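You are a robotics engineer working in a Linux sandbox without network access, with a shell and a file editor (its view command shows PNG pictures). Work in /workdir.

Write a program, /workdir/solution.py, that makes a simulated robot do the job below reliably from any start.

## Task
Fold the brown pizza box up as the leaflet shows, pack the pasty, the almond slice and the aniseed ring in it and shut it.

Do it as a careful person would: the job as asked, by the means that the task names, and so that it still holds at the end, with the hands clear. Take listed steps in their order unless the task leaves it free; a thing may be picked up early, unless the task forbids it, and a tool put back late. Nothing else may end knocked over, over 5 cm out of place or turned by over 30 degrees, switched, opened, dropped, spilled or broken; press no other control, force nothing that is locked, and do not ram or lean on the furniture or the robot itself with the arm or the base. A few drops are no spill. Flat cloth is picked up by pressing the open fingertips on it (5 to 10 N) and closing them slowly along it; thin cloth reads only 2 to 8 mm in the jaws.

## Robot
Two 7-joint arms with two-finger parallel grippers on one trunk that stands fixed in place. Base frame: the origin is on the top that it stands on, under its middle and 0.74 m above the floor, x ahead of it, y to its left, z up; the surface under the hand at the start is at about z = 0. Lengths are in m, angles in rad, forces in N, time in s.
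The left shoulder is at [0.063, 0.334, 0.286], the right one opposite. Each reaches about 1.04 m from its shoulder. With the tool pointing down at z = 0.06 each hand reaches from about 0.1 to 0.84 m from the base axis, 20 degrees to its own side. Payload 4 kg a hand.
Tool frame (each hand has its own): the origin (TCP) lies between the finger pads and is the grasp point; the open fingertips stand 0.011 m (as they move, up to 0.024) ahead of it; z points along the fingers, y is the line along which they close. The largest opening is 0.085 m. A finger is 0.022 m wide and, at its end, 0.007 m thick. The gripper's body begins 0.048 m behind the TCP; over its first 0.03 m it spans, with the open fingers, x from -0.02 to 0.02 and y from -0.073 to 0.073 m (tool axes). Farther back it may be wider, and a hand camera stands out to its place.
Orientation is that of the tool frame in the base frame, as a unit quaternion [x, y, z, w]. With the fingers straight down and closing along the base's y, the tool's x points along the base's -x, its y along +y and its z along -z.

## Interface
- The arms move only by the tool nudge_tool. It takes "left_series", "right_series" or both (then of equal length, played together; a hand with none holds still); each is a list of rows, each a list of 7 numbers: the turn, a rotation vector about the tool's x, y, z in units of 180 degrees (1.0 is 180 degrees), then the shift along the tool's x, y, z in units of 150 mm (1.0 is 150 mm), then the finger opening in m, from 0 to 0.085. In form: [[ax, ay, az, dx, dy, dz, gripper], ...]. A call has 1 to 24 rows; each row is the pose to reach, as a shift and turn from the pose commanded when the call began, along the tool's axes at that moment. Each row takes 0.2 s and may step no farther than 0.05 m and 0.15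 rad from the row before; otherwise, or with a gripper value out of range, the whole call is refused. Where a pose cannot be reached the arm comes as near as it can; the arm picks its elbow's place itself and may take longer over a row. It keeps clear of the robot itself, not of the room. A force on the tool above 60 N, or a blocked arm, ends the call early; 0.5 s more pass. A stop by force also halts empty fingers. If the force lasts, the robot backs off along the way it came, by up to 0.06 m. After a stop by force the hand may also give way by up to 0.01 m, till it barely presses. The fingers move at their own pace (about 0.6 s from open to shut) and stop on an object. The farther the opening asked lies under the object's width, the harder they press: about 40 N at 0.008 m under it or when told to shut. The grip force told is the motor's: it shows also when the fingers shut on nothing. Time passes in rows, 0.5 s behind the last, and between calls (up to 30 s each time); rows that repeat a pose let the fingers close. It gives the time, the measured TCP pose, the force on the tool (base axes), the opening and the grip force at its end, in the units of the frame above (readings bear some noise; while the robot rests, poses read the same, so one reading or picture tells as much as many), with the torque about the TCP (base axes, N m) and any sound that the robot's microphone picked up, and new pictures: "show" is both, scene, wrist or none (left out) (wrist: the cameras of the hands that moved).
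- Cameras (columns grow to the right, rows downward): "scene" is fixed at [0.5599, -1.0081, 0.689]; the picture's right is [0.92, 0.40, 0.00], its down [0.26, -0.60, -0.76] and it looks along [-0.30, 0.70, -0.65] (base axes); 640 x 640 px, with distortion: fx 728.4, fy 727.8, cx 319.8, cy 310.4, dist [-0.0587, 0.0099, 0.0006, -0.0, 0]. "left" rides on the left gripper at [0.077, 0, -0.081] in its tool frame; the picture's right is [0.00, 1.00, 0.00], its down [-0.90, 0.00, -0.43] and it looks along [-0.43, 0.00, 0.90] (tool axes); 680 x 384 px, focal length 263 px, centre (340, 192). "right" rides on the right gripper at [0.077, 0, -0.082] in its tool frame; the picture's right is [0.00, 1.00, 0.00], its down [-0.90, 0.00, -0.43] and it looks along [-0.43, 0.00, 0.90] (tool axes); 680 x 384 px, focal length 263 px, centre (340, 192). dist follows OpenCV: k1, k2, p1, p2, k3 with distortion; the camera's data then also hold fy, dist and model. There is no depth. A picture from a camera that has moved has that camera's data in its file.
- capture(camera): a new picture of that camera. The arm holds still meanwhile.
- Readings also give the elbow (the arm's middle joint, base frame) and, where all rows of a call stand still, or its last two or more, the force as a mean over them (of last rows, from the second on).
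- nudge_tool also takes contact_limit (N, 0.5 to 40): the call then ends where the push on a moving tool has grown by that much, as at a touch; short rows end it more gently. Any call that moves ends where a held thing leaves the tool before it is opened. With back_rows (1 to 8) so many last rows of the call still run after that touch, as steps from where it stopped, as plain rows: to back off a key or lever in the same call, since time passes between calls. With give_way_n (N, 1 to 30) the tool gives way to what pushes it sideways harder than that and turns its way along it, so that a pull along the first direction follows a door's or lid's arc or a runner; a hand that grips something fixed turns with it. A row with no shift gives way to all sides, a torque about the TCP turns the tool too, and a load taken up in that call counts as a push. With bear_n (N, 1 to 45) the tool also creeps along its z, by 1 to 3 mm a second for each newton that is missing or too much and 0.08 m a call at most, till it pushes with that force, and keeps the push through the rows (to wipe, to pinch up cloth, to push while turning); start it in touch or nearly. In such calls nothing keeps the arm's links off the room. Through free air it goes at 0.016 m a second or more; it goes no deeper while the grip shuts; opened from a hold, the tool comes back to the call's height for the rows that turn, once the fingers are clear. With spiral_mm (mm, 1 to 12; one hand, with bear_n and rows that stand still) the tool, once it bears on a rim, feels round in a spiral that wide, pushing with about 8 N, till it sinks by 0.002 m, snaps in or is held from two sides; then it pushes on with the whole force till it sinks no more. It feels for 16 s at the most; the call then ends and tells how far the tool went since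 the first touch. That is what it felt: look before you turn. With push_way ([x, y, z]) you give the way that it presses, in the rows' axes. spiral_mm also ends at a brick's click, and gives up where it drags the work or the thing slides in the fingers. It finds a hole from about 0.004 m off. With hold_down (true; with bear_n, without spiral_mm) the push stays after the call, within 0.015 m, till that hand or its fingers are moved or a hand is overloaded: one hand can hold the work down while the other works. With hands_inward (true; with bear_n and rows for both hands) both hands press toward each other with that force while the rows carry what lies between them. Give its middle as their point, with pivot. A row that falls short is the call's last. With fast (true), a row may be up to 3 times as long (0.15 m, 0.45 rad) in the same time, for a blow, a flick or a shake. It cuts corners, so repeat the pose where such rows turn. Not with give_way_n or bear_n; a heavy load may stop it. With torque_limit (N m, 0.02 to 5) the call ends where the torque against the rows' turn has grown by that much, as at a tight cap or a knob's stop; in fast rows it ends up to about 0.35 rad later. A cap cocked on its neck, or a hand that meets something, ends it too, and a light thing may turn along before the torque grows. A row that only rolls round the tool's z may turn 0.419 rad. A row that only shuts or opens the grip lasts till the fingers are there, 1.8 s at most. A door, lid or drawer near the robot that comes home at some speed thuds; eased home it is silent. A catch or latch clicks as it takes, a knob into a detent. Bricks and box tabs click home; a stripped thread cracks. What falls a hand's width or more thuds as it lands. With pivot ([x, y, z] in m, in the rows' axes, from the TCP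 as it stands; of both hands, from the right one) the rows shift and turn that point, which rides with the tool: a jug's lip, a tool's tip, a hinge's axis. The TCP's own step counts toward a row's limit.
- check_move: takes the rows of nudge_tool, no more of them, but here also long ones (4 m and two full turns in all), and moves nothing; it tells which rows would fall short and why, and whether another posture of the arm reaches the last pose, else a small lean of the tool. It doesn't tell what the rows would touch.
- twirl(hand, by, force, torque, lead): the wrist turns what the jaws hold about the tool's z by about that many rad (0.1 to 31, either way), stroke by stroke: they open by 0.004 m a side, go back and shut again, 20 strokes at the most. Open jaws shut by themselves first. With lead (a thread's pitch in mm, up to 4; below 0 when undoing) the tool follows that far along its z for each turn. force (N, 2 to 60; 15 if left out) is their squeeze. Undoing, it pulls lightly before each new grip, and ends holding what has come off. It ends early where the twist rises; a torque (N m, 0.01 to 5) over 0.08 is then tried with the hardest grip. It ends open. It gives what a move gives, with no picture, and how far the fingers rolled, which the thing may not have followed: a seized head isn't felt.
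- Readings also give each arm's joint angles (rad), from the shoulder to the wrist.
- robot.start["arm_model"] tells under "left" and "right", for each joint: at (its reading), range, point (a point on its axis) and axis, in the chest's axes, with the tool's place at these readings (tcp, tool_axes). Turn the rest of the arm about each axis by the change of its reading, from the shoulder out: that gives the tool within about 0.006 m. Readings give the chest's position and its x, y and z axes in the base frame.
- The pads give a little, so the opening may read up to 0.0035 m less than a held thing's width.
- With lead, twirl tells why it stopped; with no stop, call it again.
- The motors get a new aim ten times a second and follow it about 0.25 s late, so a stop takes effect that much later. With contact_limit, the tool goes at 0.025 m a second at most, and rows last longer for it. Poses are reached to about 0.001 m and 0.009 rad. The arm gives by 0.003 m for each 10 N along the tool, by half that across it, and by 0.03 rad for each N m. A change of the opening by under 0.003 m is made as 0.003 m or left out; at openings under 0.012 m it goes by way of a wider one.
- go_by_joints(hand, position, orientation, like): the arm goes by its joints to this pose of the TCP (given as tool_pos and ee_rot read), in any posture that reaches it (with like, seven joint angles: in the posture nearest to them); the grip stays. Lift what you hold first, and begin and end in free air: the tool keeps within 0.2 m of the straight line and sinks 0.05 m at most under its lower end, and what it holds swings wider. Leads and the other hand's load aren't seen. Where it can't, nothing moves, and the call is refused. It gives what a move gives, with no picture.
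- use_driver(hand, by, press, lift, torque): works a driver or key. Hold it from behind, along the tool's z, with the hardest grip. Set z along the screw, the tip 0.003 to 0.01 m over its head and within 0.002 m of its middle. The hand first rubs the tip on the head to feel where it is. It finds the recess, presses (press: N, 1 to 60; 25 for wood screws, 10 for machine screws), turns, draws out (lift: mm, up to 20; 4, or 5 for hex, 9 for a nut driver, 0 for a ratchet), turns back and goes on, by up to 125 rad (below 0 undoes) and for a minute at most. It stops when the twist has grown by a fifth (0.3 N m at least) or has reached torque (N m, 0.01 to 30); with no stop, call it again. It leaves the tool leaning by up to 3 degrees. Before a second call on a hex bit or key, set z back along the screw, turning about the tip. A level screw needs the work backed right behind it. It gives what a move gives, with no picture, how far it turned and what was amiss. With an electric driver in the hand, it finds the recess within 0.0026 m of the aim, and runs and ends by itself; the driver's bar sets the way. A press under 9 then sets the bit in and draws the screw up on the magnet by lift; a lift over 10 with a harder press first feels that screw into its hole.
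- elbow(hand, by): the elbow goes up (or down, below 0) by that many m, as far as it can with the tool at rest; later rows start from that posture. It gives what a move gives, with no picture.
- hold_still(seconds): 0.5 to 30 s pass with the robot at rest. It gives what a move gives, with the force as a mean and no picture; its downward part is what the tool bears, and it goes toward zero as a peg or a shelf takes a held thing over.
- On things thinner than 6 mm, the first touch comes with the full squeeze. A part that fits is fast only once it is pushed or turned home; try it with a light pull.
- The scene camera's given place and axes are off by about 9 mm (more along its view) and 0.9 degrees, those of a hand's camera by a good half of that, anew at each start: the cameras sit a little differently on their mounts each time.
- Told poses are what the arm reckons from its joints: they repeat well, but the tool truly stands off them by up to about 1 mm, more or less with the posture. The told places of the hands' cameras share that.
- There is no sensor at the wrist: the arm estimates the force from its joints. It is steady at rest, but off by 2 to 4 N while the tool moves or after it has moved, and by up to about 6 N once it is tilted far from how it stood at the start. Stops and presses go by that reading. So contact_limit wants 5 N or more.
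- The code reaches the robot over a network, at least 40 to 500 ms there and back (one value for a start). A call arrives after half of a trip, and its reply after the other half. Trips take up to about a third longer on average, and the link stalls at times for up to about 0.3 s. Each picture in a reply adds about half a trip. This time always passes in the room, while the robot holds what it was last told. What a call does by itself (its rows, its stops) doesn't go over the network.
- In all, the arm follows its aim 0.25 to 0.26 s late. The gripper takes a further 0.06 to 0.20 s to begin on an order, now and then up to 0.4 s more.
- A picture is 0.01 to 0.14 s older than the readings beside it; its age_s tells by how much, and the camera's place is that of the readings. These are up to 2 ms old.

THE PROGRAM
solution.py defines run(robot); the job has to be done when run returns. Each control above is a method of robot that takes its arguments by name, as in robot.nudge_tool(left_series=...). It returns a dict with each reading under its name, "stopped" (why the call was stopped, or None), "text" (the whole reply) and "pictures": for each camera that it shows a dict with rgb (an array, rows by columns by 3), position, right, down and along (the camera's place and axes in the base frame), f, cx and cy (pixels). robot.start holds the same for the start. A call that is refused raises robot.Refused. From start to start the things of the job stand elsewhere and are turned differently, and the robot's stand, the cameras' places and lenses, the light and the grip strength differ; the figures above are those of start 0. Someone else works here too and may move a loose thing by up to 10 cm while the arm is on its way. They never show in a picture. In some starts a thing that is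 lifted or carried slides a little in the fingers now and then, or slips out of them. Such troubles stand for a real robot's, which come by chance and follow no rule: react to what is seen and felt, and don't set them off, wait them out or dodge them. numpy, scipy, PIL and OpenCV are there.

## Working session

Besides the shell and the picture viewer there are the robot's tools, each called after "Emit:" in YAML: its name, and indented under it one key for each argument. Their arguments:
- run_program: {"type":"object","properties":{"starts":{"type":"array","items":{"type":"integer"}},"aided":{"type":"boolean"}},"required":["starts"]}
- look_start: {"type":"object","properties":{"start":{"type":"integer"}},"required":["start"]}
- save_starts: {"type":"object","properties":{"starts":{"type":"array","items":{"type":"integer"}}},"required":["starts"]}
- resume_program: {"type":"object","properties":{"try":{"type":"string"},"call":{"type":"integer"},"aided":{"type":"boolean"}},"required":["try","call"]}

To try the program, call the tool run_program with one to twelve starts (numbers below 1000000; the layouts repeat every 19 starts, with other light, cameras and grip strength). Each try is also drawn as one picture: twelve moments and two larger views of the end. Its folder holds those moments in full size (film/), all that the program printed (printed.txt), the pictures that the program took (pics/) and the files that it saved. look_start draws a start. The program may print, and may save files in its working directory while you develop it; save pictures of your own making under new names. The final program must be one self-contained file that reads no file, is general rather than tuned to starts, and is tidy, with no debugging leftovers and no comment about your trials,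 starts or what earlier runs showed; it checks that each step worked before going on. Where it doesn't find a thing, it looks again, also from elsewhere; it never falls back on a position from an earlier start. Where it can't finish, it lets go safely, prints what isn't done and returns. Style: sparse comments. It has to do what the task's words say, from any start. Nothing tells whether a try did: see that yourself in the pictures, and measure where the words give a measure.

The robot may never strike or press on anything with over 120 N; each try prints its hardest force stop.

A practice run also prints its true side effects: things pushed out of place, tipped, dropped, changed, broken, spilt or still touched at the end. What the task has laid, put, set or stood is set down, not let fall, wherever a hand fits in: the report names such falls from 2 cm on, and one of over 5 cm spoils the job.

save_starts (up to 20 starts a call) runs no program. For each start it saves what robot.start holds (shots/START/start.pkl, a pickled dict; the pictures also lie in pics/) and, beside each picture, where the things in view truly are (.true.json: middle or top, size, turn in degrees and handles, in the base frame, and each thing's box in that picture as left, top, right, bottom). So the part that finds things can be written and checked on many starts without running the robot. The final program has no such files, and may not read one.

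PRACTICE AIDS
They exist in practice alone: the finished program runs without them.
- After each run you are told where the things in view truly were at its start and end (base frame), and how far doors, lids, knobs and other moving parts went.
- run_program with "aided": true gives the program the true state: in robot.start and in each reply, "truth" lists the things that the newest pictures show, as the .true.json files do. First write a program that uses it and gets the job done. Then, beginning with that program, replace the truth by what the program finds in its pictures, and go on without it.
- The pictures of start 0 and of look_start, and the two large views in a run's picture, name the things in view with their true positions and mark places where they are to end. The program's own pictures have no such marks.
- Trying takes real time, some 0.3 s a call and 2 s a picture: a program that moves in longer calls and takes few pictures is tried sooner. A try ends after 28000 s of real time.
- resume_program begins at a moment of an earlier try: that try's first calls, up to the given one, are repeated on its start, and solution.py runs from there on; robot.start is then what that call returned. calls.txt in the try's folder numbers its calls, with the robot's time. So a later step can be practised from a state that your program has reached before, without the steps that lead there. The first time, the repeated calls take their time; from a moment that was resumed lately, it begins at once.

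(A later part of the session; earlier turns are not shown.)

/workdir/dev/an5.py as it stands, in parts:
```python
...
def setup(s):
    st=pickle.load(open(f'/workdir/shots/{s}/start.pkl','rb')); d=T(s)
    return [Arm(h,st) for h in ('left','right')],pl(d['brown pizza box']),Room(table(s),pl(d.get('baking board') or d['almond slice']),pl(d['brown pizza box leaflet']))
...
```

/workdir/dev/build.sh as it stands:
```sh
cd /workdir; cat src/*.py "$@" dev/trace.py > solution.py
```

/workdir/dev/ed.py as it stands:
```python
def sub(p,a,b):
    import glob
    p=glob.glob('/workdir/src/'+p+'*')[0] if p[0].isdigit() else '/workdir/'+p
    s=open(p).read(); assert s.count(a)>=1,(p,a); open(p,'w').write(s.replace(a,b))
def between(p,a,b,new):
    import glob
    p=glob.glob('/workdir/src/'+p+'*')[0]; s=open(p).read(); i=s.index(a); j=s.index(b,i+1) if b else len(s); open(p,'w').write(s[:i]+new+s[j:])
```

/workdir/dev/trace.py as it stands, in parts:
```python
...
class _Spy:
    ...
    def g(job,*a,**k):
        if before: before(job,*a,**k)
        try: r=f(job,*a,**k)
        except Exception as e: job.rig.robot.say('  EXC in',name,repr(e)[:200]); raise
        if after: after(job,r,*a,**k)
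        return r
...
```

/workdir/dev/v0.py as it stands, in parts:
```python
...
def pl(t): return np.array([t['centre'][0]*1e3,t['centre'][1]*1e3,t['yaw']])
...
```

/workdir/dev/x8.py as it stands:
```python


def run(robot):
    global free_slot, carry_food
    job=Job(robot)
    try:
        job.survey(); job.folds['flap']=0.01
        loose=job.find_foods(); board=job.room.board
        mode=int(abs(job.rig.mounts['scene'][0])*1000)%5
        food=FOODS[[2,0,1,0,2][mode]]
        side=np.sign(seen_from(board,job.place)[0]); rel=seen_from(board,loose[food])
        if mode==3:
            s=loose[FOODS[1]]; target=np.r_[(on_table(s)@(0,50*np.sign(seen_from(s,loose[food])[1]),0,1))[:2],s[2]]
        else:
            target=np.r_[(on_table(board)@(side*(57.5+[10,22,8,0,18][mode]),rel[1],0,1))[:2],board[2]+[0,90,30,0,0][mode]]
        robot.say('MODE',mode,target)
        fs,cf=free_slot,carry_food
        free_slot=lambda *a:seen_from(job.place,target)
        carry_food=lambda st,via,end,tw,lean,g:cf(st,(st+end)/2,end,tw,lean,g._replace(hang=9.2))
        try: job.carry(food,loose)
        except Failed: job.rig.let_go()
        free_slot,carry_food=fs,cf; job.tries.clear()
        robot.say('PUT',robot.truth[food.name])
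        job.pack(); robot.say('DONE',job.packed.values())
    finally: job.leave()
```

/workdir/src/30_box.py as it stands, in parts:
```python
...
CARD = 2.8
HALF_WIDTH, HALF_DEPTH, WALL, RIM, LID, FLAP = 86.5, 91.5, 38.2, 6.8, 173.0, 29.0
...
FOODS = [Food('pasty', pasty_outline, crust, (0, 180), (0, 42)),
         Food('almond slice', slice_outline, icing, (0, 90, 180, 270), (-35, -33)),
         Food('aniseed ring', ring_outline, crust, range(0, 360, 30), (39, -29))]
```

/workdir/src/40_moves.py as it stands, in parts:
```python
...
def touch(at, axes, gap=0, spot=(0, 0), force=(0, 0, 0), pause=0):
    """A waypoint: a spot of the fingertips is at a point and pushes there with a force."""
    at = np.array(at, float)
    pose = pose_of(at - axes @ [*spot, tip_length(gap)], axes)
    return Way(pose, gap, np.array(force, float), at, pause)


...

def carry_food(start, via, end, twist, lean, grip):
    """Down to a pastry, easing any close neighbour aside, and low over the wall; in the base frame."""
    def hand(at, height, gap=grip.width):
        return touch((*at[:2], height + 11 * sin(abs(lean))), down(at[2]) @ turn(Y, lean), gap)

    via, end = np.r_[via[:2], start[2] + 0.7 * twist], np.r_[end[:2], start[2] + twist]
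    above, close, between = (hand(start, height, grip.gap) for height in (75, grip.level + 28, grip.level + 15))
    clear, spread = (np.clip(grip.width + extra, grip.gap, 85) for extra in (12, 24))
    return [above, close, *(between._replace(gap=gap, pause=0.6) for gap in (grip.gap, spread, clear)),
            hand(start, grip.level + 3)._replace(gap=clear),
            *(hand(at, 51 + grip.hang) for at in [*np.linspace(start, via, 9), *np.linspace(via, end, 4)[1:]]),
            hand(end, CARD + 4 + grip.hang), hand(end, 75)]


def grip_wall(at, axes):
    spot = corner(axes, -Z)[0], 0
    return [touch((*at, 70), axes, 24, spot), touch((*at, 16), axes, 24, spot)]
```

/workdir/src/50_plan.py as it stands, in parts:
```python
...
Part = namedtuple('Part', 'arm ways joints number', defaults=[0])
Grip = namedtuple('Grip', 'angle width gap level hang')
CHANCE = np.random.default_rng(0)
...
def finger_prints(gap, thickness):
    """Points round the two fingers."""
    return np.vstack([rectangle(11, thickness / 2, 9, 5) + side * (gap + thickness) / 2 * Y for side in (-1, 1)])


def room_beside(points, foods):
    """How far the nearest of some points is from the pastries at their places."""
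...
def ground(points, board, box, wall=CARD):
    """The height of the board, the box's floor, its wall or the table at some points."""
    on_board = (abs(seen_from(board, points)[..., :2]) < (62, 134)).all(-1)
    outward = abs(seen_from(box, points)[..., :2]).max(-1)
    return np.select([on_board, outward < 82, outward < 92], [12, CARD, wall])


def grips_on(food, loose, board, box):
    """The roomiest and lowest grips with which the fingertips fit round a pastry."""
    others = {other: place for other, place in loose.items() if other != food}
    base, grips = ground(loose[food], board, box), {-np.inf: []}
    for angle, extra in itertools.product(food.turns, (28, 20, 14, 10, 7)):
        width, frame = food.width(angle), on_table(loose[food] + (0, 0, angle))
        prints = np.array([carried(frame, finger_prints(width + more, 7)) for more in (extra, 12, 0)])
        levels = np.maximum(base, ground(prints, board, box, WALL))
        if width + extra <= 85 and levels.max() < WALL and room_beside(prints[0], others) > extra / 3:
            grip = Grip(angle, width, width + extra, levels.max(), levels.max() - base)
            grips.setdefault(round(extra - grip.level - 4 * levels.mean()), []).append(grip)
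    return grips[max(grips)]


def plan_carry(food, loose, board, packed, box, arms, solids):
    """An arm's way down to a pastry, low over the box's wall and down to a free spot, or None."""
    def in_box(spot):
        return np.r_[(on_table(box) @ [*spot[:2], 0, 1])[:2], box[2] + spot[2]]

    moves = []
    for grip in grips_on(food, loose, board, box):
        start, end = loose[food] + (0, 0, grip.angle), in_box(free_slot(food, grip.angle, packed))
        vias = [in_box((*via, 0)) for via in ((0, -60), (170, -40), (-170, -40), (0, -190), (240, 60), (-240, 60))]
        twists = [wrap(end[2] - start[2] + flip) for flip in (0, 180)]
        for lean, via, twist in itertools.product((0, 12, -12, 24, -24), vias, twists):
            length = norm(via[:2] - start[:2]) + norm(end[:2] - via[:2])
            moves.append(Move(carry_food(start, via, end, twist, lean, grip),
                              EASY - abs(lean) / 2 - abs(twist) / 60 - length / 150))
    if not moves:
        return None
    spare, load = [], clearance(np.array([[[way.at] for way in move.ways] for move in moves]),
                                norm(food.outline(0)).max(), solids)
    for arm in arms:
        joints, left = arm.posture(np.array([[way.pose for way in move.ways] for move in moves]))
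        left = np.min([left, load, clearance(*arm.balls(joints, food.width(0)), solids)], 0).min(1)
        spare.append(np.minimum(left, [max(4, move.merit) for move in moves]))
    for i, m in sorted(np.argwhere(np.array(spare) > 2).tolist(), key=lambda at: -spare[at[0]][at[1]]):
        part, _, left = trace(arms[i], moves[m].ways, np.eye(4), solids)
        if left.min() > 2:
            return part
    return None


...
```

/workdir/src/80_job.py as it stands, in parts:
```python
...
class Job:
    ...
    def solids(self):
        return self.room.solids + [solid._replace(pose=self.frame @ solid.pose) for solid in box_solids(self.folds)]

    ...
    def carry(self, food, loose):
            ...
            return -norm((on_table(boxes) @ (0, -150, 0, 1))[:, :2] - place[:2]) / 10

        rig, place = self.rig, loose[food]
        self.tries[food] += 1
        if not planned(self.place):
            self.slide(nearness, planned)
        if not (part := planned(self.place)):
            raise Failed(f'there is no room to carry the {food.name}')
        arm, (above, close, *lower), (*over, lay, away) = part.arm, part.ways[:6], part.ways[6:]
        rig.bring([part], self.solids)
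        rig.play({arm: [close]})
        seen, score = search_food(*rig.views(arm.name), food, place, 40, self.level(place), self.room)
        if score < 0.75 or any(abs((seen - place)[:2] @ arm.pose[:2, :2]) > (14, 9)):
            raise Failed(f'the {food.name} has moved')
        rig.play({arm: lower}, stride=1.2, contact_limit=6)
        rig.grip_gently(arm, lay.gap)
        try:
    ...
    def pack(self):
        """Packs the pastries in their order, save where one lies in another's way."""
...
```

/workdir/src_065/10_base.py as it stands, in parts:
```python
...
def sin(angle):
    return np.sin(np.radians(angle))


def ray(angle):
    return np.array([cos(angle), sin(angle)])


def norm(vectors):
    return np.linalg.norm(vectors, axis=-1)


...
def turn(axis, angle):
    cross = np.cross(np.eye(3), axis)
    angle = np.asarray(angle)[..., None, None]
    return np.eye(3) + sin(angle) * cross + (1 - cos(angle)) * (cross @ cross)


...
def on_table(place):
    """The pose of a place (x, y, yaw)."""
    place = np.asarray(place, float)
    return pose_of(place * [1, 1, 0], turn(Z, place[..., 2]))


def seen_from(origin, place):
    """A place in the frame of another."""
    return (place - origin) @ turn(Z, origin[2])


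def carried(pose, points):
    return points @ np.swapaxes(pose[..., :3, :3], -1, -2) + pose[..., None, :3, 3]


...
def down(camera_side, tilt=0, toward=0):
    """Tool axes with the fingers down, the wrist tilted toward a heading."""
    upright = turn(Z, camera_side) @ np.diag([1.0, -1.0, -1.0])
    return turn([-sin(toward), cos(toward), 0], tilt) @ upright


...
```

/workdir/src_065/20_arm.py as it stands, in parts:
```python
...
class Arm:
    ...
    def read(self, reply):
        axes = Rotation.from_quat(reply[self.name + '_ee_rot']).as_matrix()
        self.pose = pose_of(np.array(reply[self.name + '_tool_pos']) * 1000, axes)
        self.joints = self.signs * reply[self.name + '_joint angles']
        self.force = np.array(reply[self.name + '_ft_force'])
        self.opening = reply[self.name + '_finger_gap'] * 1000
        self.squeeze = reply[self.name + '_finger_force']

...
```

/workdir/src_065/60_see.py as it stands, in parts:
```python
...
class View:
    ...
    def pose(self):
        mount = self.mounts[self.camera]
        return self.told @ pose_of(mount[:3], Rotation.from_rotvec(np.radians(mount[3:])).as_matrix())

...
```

```bash
cd /workdir && python - <<'E'
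exec(open('/workdir/dev/ed.py').read())
between('40','def carry_food','def grip_wall','''def carry_food(start, via, end, twist, lean, grip):
    """Down to a pastry, easing it clear of what is close, and low over the wall; in the base frame."""
    def hand(at, height, gap=grip.width):
        return touch((*at[:2], height + 11 * sin(abs(lean))), down(at[2]) @ turn(Y, lean), gap)

    via, end = np.r_[via[:2], start[2] + 0.7 * twist], np.r_[end[:2], start[2] + twist]
    above, close, between = (hand(start, height, grip.gap) for height in (75, grip.top + 28, grip.top + 15))
    clear, spread = (np.clip(grip.width + extra, grip.gap, 85) for extra in (12, 24))
    slack = np.sign(grip.shove) * (clear - grip.width) / 2
    pushed, pick = (start + np.r_[by * ray(start[2] + 90), 0] for by in (grip.shove + slack, grip.shove))
    return [above, close, *(between._replace(gap=gap, pause=0.6) for gap in (grip.gap, spread, clear)),
            *(hand(at, grip.top + (3 if grip.shove else 13), clear) for at in (start, pushed, pick)),
            hand(pick, grip.level + 3)._replace(gap=clear),
            *(hand(at, 51 + grip.hang) for at in [*np.linspace(pick, via, 9), *np.linspace(via, end, 4)[1:]]),
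            hand(end, CARD + 4 + grip.hang), hand(end, 75)]


''')
sub('50',"'angle width gap level hang'","'angle width gap top shove level hang'")
between('50','def grips_on','def plan_carry','''def grips_on(food, loose, board, box):
    """The roomiest and lowest grips round a pastry; one beside the board is shoved clear of it first."""
    others = {other: place for other, place in loose.items() if other != food}
    base, grips = ground(loose[food], board, box), {-np.inf: []}
    for angle, extra, shove in itertools.product(food.turns, (28, 20, 14, 10, 7), range(-48, 49, 12)):
        width, frame = food.width(angle), on_table(loose[food] + (0, 0, angle))
        prints = carried(frame, np.array([[finger_prints(width + more, 7) + by * Y for more in (extra, 12, 0)]
                                          for by in (0, shove)]))
        levels = np.maximum(base, ground(prints, board, box, WALL))
        top, level = levels.max(), levels[1].max()
        if width + extra <= 85 and top < WALL and room_beside(prints[:, 0], others).min() > extra / 3:
            merit = round(extra - 3 * level - 3 * levels[1].mean() - abs(shove) / 1.2)
            grips.setdefault(merit, []).append(Grip(angle, width, width + extra, top, shove, level, level - base))
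    return grips[max(grips)]


''')
sub('80','part.ways[:6], part.ways[6:]','part.ways[:9], part.ways[9:]')
s=open('dev/x8.py').read()
s=s.replace("mode=int(abs(job.rig.mounts['scene'][0])*1000)%5","mode=min({(553,-574):1,(501,-543):5,(331,-462):4,(584,-540):0,(492,-623):2,(573,-514):6}.items(),key=lambda kv:norm(board[:2]-kv[0]))[1]")
s=s.replace("[2,0,1,0,2]","[2,0,1,0,2,0,0]").replace("[10,22,8,0,18]","[10,22,8,0,18,10,36]").replace("[0,90,30,0,0]","[0,90,30,0,0,-90,55]")
s=s.replace("job.pack(); robot","job.packed={f:np.r_[f.slot,0] for f in FOODS if f!=food}; ps=job.persist; job.persist=lambda a,n:ps(a,2)\n        job.pack(); robot")
open('dev/x8.py','w').write(s)
E
cat > /tmp/t1.py <<'E'
exec(open('/workdir/dev/an5.py').read().split("if __name__")[0])
import time
arms,place,room=setup(1); d=T(1); loose={f:pl(d[f.name]) for f in FOODS}; t0=time.time(); board=room.board
print([(len(g:=grips_on(f,loose,room.board,place)),np.array(g[0]),bool(plan_carry(f,loose,room.board,{},place,arms,room.solids[1:]))) for f in FOODS],round(time.time()-t0),flush=True)
side=np.sign(seen_from(board,place)[0])
for k,off,a in ((2,10,0),(0,22,90),(1,8,30),(2,18,0),(0,10,-90),(0,36,55),(2,28,0),(1,22,90)):
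    food=FOODS[k]; rel=seen_from(board,loose[food]); t=np.r_[(on_table(board)@(side*(57.5+off),rel[1],0,1))[:2],board[2]+a]
    t0=time.time(); g=grips_on(food,loose|{food:t},board,place); print(food.name,off,a,len(g),np.array(g[0]),round(time.time()-t0,1))
    if k==0 and off==22:
        for w in carry_food(t+(0,0,g[0].angle),t,t,0,0,g[0])[:10]: print('   ',seen_from(board,np.r_[w.at[:2],0])[:2],w.at[2],round(w.pose[2,3],1),w.gap)
for f in FOODS: print([round(float(w.pose[2,3]),1) for w in carry_food(t,t,t,0,0,grips_on(f,loose,board,place)[0])[:10]])
E
OMP_NUM_THREADS=1 timeout 500 python /tmp/t1.py; awk 'length>120' src/*.py; sh dev/build.sh dev/x8.py
```

```text
[(2, array([ 0., 37., 65., 12.,  0., 12.,  0.]), True), (2, array([ 0., 38., 66., 12.,  0., 12.,  0.]), True), (12, array([ 0., 53., 81., 12.,  0., 12.,  0.]), True)] 6
aniseed ring 10 0 6 [ 60.  53.  81.  12. -48.   0.   0.] 0.7
pasty 22 90 2 [  0.  37.  65.  12. -24.   0.   0.] 0.1
    [ 79. -83.] 75.0 92.8 65.0
    [ 79. -83.] 40.0 57.8 65.0
    [ 79. -83.] 27.0 44.8 65.0
    [ 79. -83.] 27.0 44.8 65.0
    [ 79. -83.] 27.0 44.8 65.0
    [ 79. -83.] 15.0 32.8 65.0
    [117. -83.] 15.0 32.8 65.0
    [103. -83.] 15.0 32.8 65.0
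    [103. -83.] 3.0 26.0 65.0
    [103. -83.] 51.0 74.0 37.0
almond slice 8 30 2 [ 0. 38. 66. 12.  0. 12. 12.] 0.2
aniseed ring 18 0 2 [ 0. 53. 81.  0.  0.  0.  0.] 0.7
pasty 10 -90 2 [ 0. 37. 65. 12. 36.  0.  0.] 0.1
pasty 36 55 2 [  0.  37.  65.  12. -12.   0.   0.] 0.1
aniseed ring 28 0 2 [ 0. 53. 81.  0.  0.  0.  0.] 0.6
almond slice 22 90 2 [90. 70. 84.  0.  0.  0.  0.] 0.2
[92.8, 57.8, 44.8, 44.8, 44.8, 42.8, 42.8, 42.8, 38.0, 74.0]
[92.5, 57.5, 44.5, 44.5, 44.5, 42.5, 42.5, 42.5, 37.9, 73.9]
[87.7, 52.7, 39.7, 39.7, 39.7, 37.7, 37.7, 37.7, 35.6, 71.6]
```

Emit:
run_program:
  starts: [39,52,70,41]
  aided: true

```text
start 39: the program ran to its end; ended at 242 s after 79 calls; force stops 0; side effects: none; picture: runs/069_start39/film.png
truly, at the start (base frame, m): brown pizza box middle [0.345, -0.419, 0.002], turned 17.0 degrees; pasty middle [0.609, -0.513, 0.023], turned 137.0 degrees; brown pizza box inside top [0.344, -0.417, 0.003], turned 17.0 degrees; almond slice middle [0.553, -0.574, 0.023], turned 137.0 degrees; aniseed ring middle [0.495, -0.637, 0.022], turned 137.0 degrees; brown pizza box leaflet middle [0.563, -0.186, 0.133], turned -50.0 degrees; baking board middle [0.553, -0.574, 0.006], turned 137.0 degrees; brown pizza box right front ear middle [0.478, -0.494, 0.002], turned to 0.0 degrees (shut 90.0, open 0.0); brown pizza box inner wall middle [0.391, -0.567, 0.002], turned to 0.0 degrees (shut 90.0, open 0.0); brown pizza box wall top middle [0.384, -0.546, 0.002], turned to 0.0 degrees (shut 90.0, open 0.0); brown pizza box front wall middle [0.377, -0.525, 0.002], turned to -0.0 degrees (shut 90.0, open 0.0); brown pizza box right lid wing middle [0.372, -0.181, 0.002], turned to 0.0 degrees (shut 90.0, open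 0.0); brown pizza box right side middle [0.446, -0.387, 0.002], turned to 0.0 degrees (shut 90.0, open 0.0); brown pizza box left front ear middle [0.277, -0.557, 0.002], turned to 0.0 degrees (shut 90.0, open 0.0); brown pizza box right back ear middle [0.413, -0.283, 0.002], turned to 0.0 degrees (shut 90.0, open 0.0); brown pizza box lid flap middle [0.251, -0.116, 0.002], turned to 0.0 degrees (shut 90.0, open 0.0)
truly, at the end (base frame, m): brown pizza box middle [0.345, -0.419, 0.002], turned 17.0 degrees; pasty middle [0.332, -0.378, 0.014], turned -163.0 degrees; brown pizza box inside top [0.344, -0.417, 0.003], turned 17.0 degrees; almond slice middle [0.553, -0.574, 0.023], turned 137.0 degrees; aniseed ring middle [0.495, -0.637, 0.022], turned 137.0 degrees; brown pizza box front wall middle [0.377, -0.525, 0.002], turned to -0.0 degrees (shut 90.0, open 0.0); brown pizza box wall top middle [0.384, -0.546, 0.002], turned to -0.0 degrees (shut 90.0, open 0.0); brown pizza box inner wall middle [0.391, -0.567, 0.002], turned to -0.0 degrees (shut 90.0, open 0.0); brown pizza box left front ear middle [0.277, -0.557, 0.002], turned to 0.0 degrees (shut 90.0, open 0.0); brown pizza box left side middle [0.244, -0.45, 0.002], turned to 0.0 degrees (shut 90.0, open 0.0); brown pizza box right front ear middle [0.478, -0.494, 0.002], turned to 0.0 degrees (shut 90.0, open 0.0); brown pizza box right side middle [0.446, -0.387, 0.002], turned to 0.0 degrees (shut 90.0, open 0.0); brown pizza box back wall middle [0.312, -0.313, 0.002], turned to 0.0 degrees (shut 90.0, open 0.0); brown pizza box left back ear middle [0.211, -0.345, 0.002], turned to 0.0 degrees (shut 90.0, open 0.0); brown pizza box lid flap middle [0.251, -0.116, 0.002], turned to 0.0 degrees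 (shut 90.0, open 0.0); baking board middle [0.553, -0.574, 0.006], turned 137.0 degrees
truly, parts that move: brown pizza box right front ear turns from 90 (shut) to 0 (open) degrees: 0 at the start, 0 to 0 on the way, 0 at the end; brown pizza box inner wall turns from 90 (shut) to 0 (open) degrees: 0 at the start, 0 to 0 on the way, -0 at the end; brown pizza box wall top turns from 90 (shut) to 0 (open) degrees: 0 at the start, 0 to 0 on the way, -0 at the end; brown pizza box front wall turns from 90 (shut) to 0 (open) degrees: -0 at the start, -0 to -0 on the way, -0 at the end; brown pizza box right lid wing turns from 90 (shut) to 0 (open) degrees: 0 at the start, 0 to 0 on the way, 0 at the end; brown pizza box right side turns from 90 (shut) to 0 (open) degrees: 0 at the start, 0 to 0 on the way, 0 at the end; brown pizza box left front ear turns from 90 (shut) to 0 (open) degrees: 0 at the start, 0 to 0 on the way, 0 at the end; brown pizza box right back ear turns from 90 (shut) to 0 (open) degrees: 0 at the start, 0 to 0 on the way, 0 at the end

start 52: the program ran to its end; ended at 251 s after 73 calls; force stops 0; side effects: none; picture: runs/069_start52/film.png
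truly, at the start (base frame, m): brown pizza box middle [0.269, -0.413, 0.002], turned 25.0 degrees; pasty middle [0.454, -0.612, 0.023], turned -34.0 degrees; brown pizza box inside top [0.269, -0.411, 0.003], turned 25.0 degrees; almond slice middle [0.501, -0.543, 0.023], turned -34.0 degrees; aniseed ring middle [0.548, -0.472, 0.022], turned -34.0 degrees; brown pizza box leaflet middle [0.518, -0.118, 0.133], turned -34.0 degrees; brown pizza box wall top middle [0.326, -0.533, 0.002], turned to 0.0 degrees (shut 90.0, open 0.0); brown pizza box inner wall middle [0.335, -0.553, 0.002], turned to 0.0 degrees (shut 90.0, open 0.0); brown pizza box front wall middle [0.316, -0.513, 0.002], turned to -0.0 degrees (shut 90.0, open 0.0); brown pizza box right front ear middle [0.412, -0.469, 0.002], turned to 0.0 degrees (shut 90.0, open 0.0); brown pizza box left front ear middle [0.221, -0.559, 0.002], turned to 0.0 degrees (shut 90.0, open 0.0); baking board middle [0.501, -0.543, 0.006], turned -34.0 degrees; brown pizza box right side middle [0.365, -0.368, 0.002], turned to 0.0 degrees (shut 90.0, open 0.0); brown pizza box left side middle [0.174, -0.458, 0.002], turned to 0.0 degrees (shut 90.0, open 0.0); brown pizza box back wall middle [0.222, -0.312, 0.002], turned to -0.0 degrees (shut 90.0, open 0.0); brown pizza box right back ear middle [0.318, -0.268, 0.002], turned to 0.0 degrees (shut 90.0, open 0.0)
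truly, at the end (base frame, m): brown pizza box middle [0.253, -0.393, 0.002], turned 25.0 degrees; pasty middle [0.25, -0.376, 0.014], turned 26.0 degrees; brown pizza box inside top [0.252, -0.391, 0.003], turned 25.0 degrees; almond slice middle [0.501, -0.543, 0.023], turned -34.0 degrees; aniseed ring middle [0.548, -0.472, 0.022], turned -34.0 degrees; brown pizza box wall top middle [0.308, -0.514, 0.002], turned to 0.0 degrees (shut 90.0, open 0.0); brown pizza box inner wall middle [0.317, -0.534, 0.002], turned to 0.0 degrees (shut 90.0, open 0.0); brown pizza box front wall middle [0.299, -0.493, 0.002], turned to 0.1 degrees (shut 90.0, open 0.0); brown pizza box right front ear middle [0.395, -0.45, 0.002], turned to -0.0 degrees (shut 90.0, open 0.0); brown pizza box left front ear middle [0.204, -0.538, 0.002], turned to -0.0 degrees (shut 90.0, open 0.0); baking board middle [0.501, -0.543, 0.006], turned -34.0 degrees; brown pizza box right side middle [0.349, -0.349, 0.002], turned to -0.0 degrees (shut 90.0, open 0.0); brown pizza box left side middle [0.157, -0.437, 0.002], turned to -0.0 degrees (shut 90.0, open 0.0); brown pizza box leaflet middle [0.518, -0.118, 0.133], turned -34.0 degrees; brown pizza box back wall middle [0.206, -0.292, 0.002], turned to 0.0 degrees (shut 90.0, open 0.0)
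truly, parts that move: brown pizza box wall top turns from 90 (shut) to 0 (open) degrees: 0 at the start, 0 to 0 on the way, 0 at the end; brown pizza box inner wall turns from 90 (shut) to 0 (open) degrees: 0 at the start, 0 to 0 on the way, 0 at the end; brown pizza box front wall turns from 90 (shut) to 0 (open) degrees: -0 at the start, -0 to 0.1 on the way, 0.1 at the end; brown pizza box right front ear turns from 90 (shut) to 0 (open) degrees: 0 at the start, 0 to 0 on the way, -0 at the end; brown pizza box left front ear turns from 90 (shut) to 0 (open) degrees: 0 at the start, 0 to 0 on the way, -0 at the end; brown pizza box right side turns from 90 (shut) to 0 (open) degrees: 0 at the start, 0 to 0 on the way, -0 at the end; brown pizza box left side turns from 90 (shut) to 0 (open) degrees: 0 at the start, 0 to 0 on the way, -0 at the end; brown pizza box back wall turns from 90 (shut) to 0 (open) degrees: -0 at the start, -0 to -0 on the way, 0 at the end

start 70: the program ran to its end; ended at 286 s after 87 calls; force stops 0; side effects: none; picture: runs/069_start70/film.png
truly, at the start (base frame, m): brown pizza box middle [0.275, -0.416, 0.002], turned 19.0 degrees; pasty middle [0.527, -0.6, 0.023], turned -44.0 degrees; brown pizza box inside top [0.274, -0.415, 0.003], turned 19.0 degrees; almond slice middle [0.584, -0.54, 0.023], turned -44.0 degrees; aniseed ring middle [0.643, -0.479, 0.022], turned -44.0 degrees; brown pizza box leaflet middle [0.442, -0.115, 0.133], turned -51.0 degrees; brown pizza box right front ear middle [0.411, -0.488, 0.002], turned to 0.0 degrees (shut 90.0, open 0.0); brown pizza box right side middle [0.375, -0.382, 0.002], turned to 0.0 degrees (shut 90.0, open 0.0); brown pizza box front wall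 middle [0.31, -0.521, 0.002], turned to -0.0 degrees (shut 90.0, open 0.0); brown pizza box wall top middle [0.318, -0.542, 0.002], turned to 0.0 degrees (shut 90.0, open 0.0); brown pizza box inner wall middle [0.325, -0.563, 0.002], turned to 0.0 degrees (shut 90.0, open 0.0); brown pizza box right back ear middle [0.339, -0.278, 0.002], turned to 0.0 degrees (shut 90.0, open 0.0); brown pizza box left front ear middle [0.211, -0.556, 0.002], turned to 0.0 degrees (shut 90.0, open 0.0); brown pizza box back wall middle [0.239, -0.311, 0.002], turned to -0.0 degrees (shut 90.0, open 0.0); brown pizza box left side middle [0.175, -0.45, 0.002], turned to 0.0 degrees (shut 90.0, open 0.0); baking board middle [0.584, -0.54, 0.006], turned -44.0 degrees
truly, at the end (base frame, m): brown pizza box middle [0.275, -0.416, 0.002], turned 19.0 degrees; pasty middle [0.527, -0.6, 0.023], turned -44.0 degrees; brown pizza box inside top [0.274, -0.415, 0.003], turned 19.0 degrees; almond slice middle [0.584, -0.54, 0.023], turned -44.0 degrees; aniseed ring middle [0.324, -0.43, 0.013], turned -89.0 degrees; brown pizza box right front ear middle [0.411, -0.488, 0.002], turned to 0.0 degrees (shut 90.0, open 0.0); brown pizza box right side middle [0.375, -0.382, 0.002], turned to 0.0 degrees (shut 90.0, open 0.0); brown pizza box front wall middle [0.31, -0.521, 0.002], turned to 0.0 degrees (shut 90.0, open 0.0); brown pizza box wall top middle [0.318, -0.542, 0.002], turned to 0.0 degrees (shut 90.0, open 0.0); brown pizza box inner wall middle [0.325, -0.563, 0.002], turned to 0.0 degrees (shut 90.0, open 0.0); brown pizza box leaflet middle [0.442, -0.115, 0.133], turned -51.0 degrees; brown pizza box right back ear middle [0.339, -0.278, 0.002], turned to 0.0 degrees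 (shut 90.0, open 0.0); brown pizza box left front ear middle [0.211, -0.556, 0.002], turned to 0.0 degrees (shut 90.0, open 0.0); brown pizza box back wall middle [0.239, -0.311, 0.002], turned to 0.0 degrees (shut 90.0, open 0.0); brown pizza box left side middle [0.175, -0.45, 0.002], turned to 0.0 degrees (shut 90.0, open 0.0); baking board middle [0.584, -0.54, 0.006], turned -44.0 degrees
truly, parts that move: brown pizza box right front ear turns from 90 (shut) to 0 (open) degrees: 0 at the start, 0 to 0 on the way, 0 at the end; brown pizza box right side turns from 90 (shut) to 0 (open) degrees: 0 at the start, 0 to 0 on the way, 0 at the end; brown pizza box front wall turns from 90 (shut) to 0 (open) degrees: -0 at the start, -0 to -0 on the way, 0 at the end; brown pizza box wall top turns from 90 (shut) to 0 (open) degrees: 0 at the start, 0 to 0 on the way, 0 at the end; brown pizza box inner wall turns from 90 (shut) to 0 (open) degrees: 0 at the start, 0 to 0 on the way, 0 at the end; brown pizza box right back ear turns from 90 (shut) to 0 (open) degrees: 0 at the start, 0 to 0 on the way, 0 at the end; brown pizza box left front ear turns from 90 (shut) to 0 (open) degrees: 0 at the start, 0 to 0 on the way, 0 at the end; brown pizza box back wall turns from 90 (shut) to 0 (open) degrees: -0 at the start, -0 to -0 on the way, 0 at the end

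start 41: the program ran to its end; ended at 224 s after 72 calls; force stops 0; side effects: none; picture: runs/069_start41/film.png
truly, at the start (base frame, m): brown pizza box middle [0.291, -0.461, 0.002], turned 33.0 degrees; pasty middle [0.532, -0.587, 0.023], turned -30.0 degrees; brown pizza box inside top [0.29, -0.46, 0.003], turned 33.0 degrees; almond slice middle [0.573, -0.514, 0.023], turned -30.0 degrees; aniseed ring middle [0.615, -0.44, 0.022], turned -30.0 degrees; brown pizza box leaflet middle [0.451, -0.109, 0.133], turned -34.0 degrees; brown pizza box right front ear middle [0.44, -0.498, 0.002], turned to 0.0 degrees (shut 90.0, open 0.0); brown pizza box wall top middle [0.363, -0.573, 0.002], turned to 0.0 degrees (shut 90.0, open 0.0); brown pizza box front wall middle [0.351, -0.555, 0.002], turned to -0.0 degrees (shut 90.0, open 0.0); brown pizza box inner wall middle [0.375, -0.592, 0.002], turned to 0.0 degrees (shut 90.0, open 0.0); brown pizza box right side middle [0.38, -0.404, 0.002], turned to 0.0 degrees (shut 90.0, open 0.0); baking board middle [0.573, -0.514, 0.006], turned -30.0 degrees; brown pizza box left front ear middle [0.263, -0.612, 0.002], turned to 0.0 degrees (shut 90.0, open 0.0); brown pizza box left side middle [0.202, -0.519, 0.002], turned to 0.0 degrees (shut 90.0, open 0.0); brown pizza box right back ear middle [0.32, -0.312, 0.002], turned to 0.0 degrees (shut 90.0, open 0.0); brown pizza box back wall middle [0.231, -0.368, 0.002], turned to -0.0 degrees (shut 90.0, open 0.0)
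truly, at the end (base frame, m): brown pizza box middle [0.291, -0.461, 0.002], turned 33.0 degrees; pasty middle [0.268, -0.424, 0.014], turned 35.0 degrees; brown pizza box inside top [0.29, -0.459, 0.003], turned 33.0 degrees; almond slice middle [0.573, -0.514, 0.023], turned -30.0 degrees; aniseed ring middle [0.615, -0.44, 0.022], turned -30.0 degrees; brown pizza box front wall middle [0.351, -0.554, 0.002], turned to -0.0 degrees (shut 90.0, open 0.0); brown pizza box right side middle [0.379, -0.403, 0.002], turned to 0.0 degrees (shut 90.0, open 0.0); brown pizza box right front ear middle [0.44, -0.497, 0.002], turned to -0.0 degrees (shut 90.0, open 0.0); brown pizza box wall top middle [0.363, -0.573, 0.002], turned to -0.0 degrees (shut 90.0, open 0.0); brown pizza box inner wall middle [0.375, -0.591, 0.002], turned to 0.0 degrees (shut 90.0, open 0.0); brown pizza box leaflet middle [0.451, -0.109, 0.133], turned -34.0 degrees; brown pizza box left side middle [0.202, -0.518, 0.002], turned to -0.0 degrees (shut 90.0, open 0.0); brown pizza box left front ear middle [0.263, -0.612, 0.002], turned to -0.0 degrees (shut 90.0, open 0.0); brown pizza box back wall middle [0.23, -0.368, 0.002], turned to 0.0 degrees (shut 90.0, open 0.0); brown pizza box right back ear middle [0.319, -0.311, 0.002], turned to 0.0 degrees (shut 90.0, open 0.0); baking board middle [0.573, -0.514, 0.006], turned -30.0 degrees
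truly, parts that move: brown pizza box right front ear turns from 90 (shut) to 0 (open) degrees: 0 at the start, 0 to 0 on the way, -0 at the end; brown pizza box wall top turns from 90 (shut) to 0 (open) degrees: 0 at the start, 0 to 0 on the way, -0 at the end; brown pizza box front wall turns from 90 (shut) to 0 (open) degrees: -0 at the start, -0 to -0 on the way, -0 at the end; brown pizza box inner wall turns from 90 (shut) to 0 (open) degrees: 0 at the start, 0 to 0 on the way, 0 at the end; brown pizza box right side turns from 90 (shut) to 0 (open) degrees: 0 at the start, 0 to 0 on the way, 0 at the end; brown pizza box left front ear turns from 90 (shut) to 0 (open) degrees: 0 at the start, 0 to 0 on the way, -0 at the end; brown pizza box left side turns from 90 (shut) to 0 (open) degrees: 0 at the start, 0 to 0 on the way, -0 at the end; brown pizza box right back ear turns from 90 (shut) to 0 (open) degrees: 0 at the start, 0 to 0 on the way, 0 at the end
```

```bash
cd /workdir; for s in 39 52 70 41; do echo == $s; grep "MODE\|PUT\|EXC\|!\|DONE\|grip" runs/069_start$s/trace.txt | sed "s/the commanded pose.*//; s/'size.*'tilt'/tilt/" | cut -c1-150 | head -14; done
```

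```text
== 39
#28 102s MODE 1 [ 551.1 -457.    46.9] pas1.80e[ 1.5 -1.2]
#39 134s   ! stopped in row 9 (right hand): the held thing left the tool; 
#43 143s    grip 35.2 2.6
#48 153s PUT {'name': 'pasty', 'centre': [0.549, -0.46, 0.011], tilt: 0, 'foot_top_z': [0.0, 0.022], 'n': 48}
#68 217s    grip 34.8 1.5
#76 231s DONE dict_values([array([-35, -33,   0]), array([ 39, -29,   0]), array([  -1.1,   41.5, -181. ])])
== 52
#28 118s MODE 5 [ 397.2 -576.6 -123.6] pas1.71e[ 0.2 -2.4]
#40 158s    grip 35.9 2.0
#45 170s PUT {'name': 'pasty', 'centre': [0.393, -0.574, 0.018], tilt: 24, 'foot_top_z': [0.0, 0.035], 'n': 45}
#62 228s    grip 35.9 2.9
#70 242s DONE dict_values([array([-35, -33,   0]), array([ 39, -29,   0]), array([-1. , 41.1, -0. ])])
== 70
#28 112s MODE 0 [ 592.6 -431.4  -43.7] ani1.74e[ 1.5 -1.2]
#44 165s    grip 50.3 2.6
#49 174s PUT {'name': 'aniseed ring', 'centre': [0.591, -0.429, 0.017], tilt: 22, 'foot_top_z': [-0.003, 0.037], 'n': 49}
#72 251s   ! stopped in row 9 (right hand): the held thing left the tool; 
#76 261s    grip 48.9 1.9
#84 274s DONE dict_values([array([ 0, 42,  0]), array([-35, -33,   0]), array([ 40.9, -28. , 141.6])])
== 41
#28 115s MODE 6 [ 447.7 -538.7   25. ] pas1.68e[ 2.4 -0.1]
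#40 151s    grip 35.9 1.5
#45 159s PUT {'name': 'pasty', 'centre': [0.446, -0.539, 0.014], tilt: 0, 'foot_top_z': [0.003, 0.025], 'n': 45}
#61 204s    grip 36.2 2.3
#69 217s DONE dict_values([array([-35, -33,   0]), array([ 39, -29,   0]), array([-1. , 43.8,  3.1])])
```

```bash
cd /workdir && ls src && wc -l src/*.py
```

```text
10_base.py
20_arm.py
30_box.py
40_moves.py
45_steps.py
50_plan.py
60_see.py
70_rig.py
80_job.py
   87 src/10_base.py
  158 src/20_arm.py
  135 src/30_box.py
  303 src/40_moves.py
  120 src/45_steps.py
  342 src/50_plan.py
  285 src/60_see.py
  160 src/70_rig.py
  313 src/80_job.py
 1903 total
```

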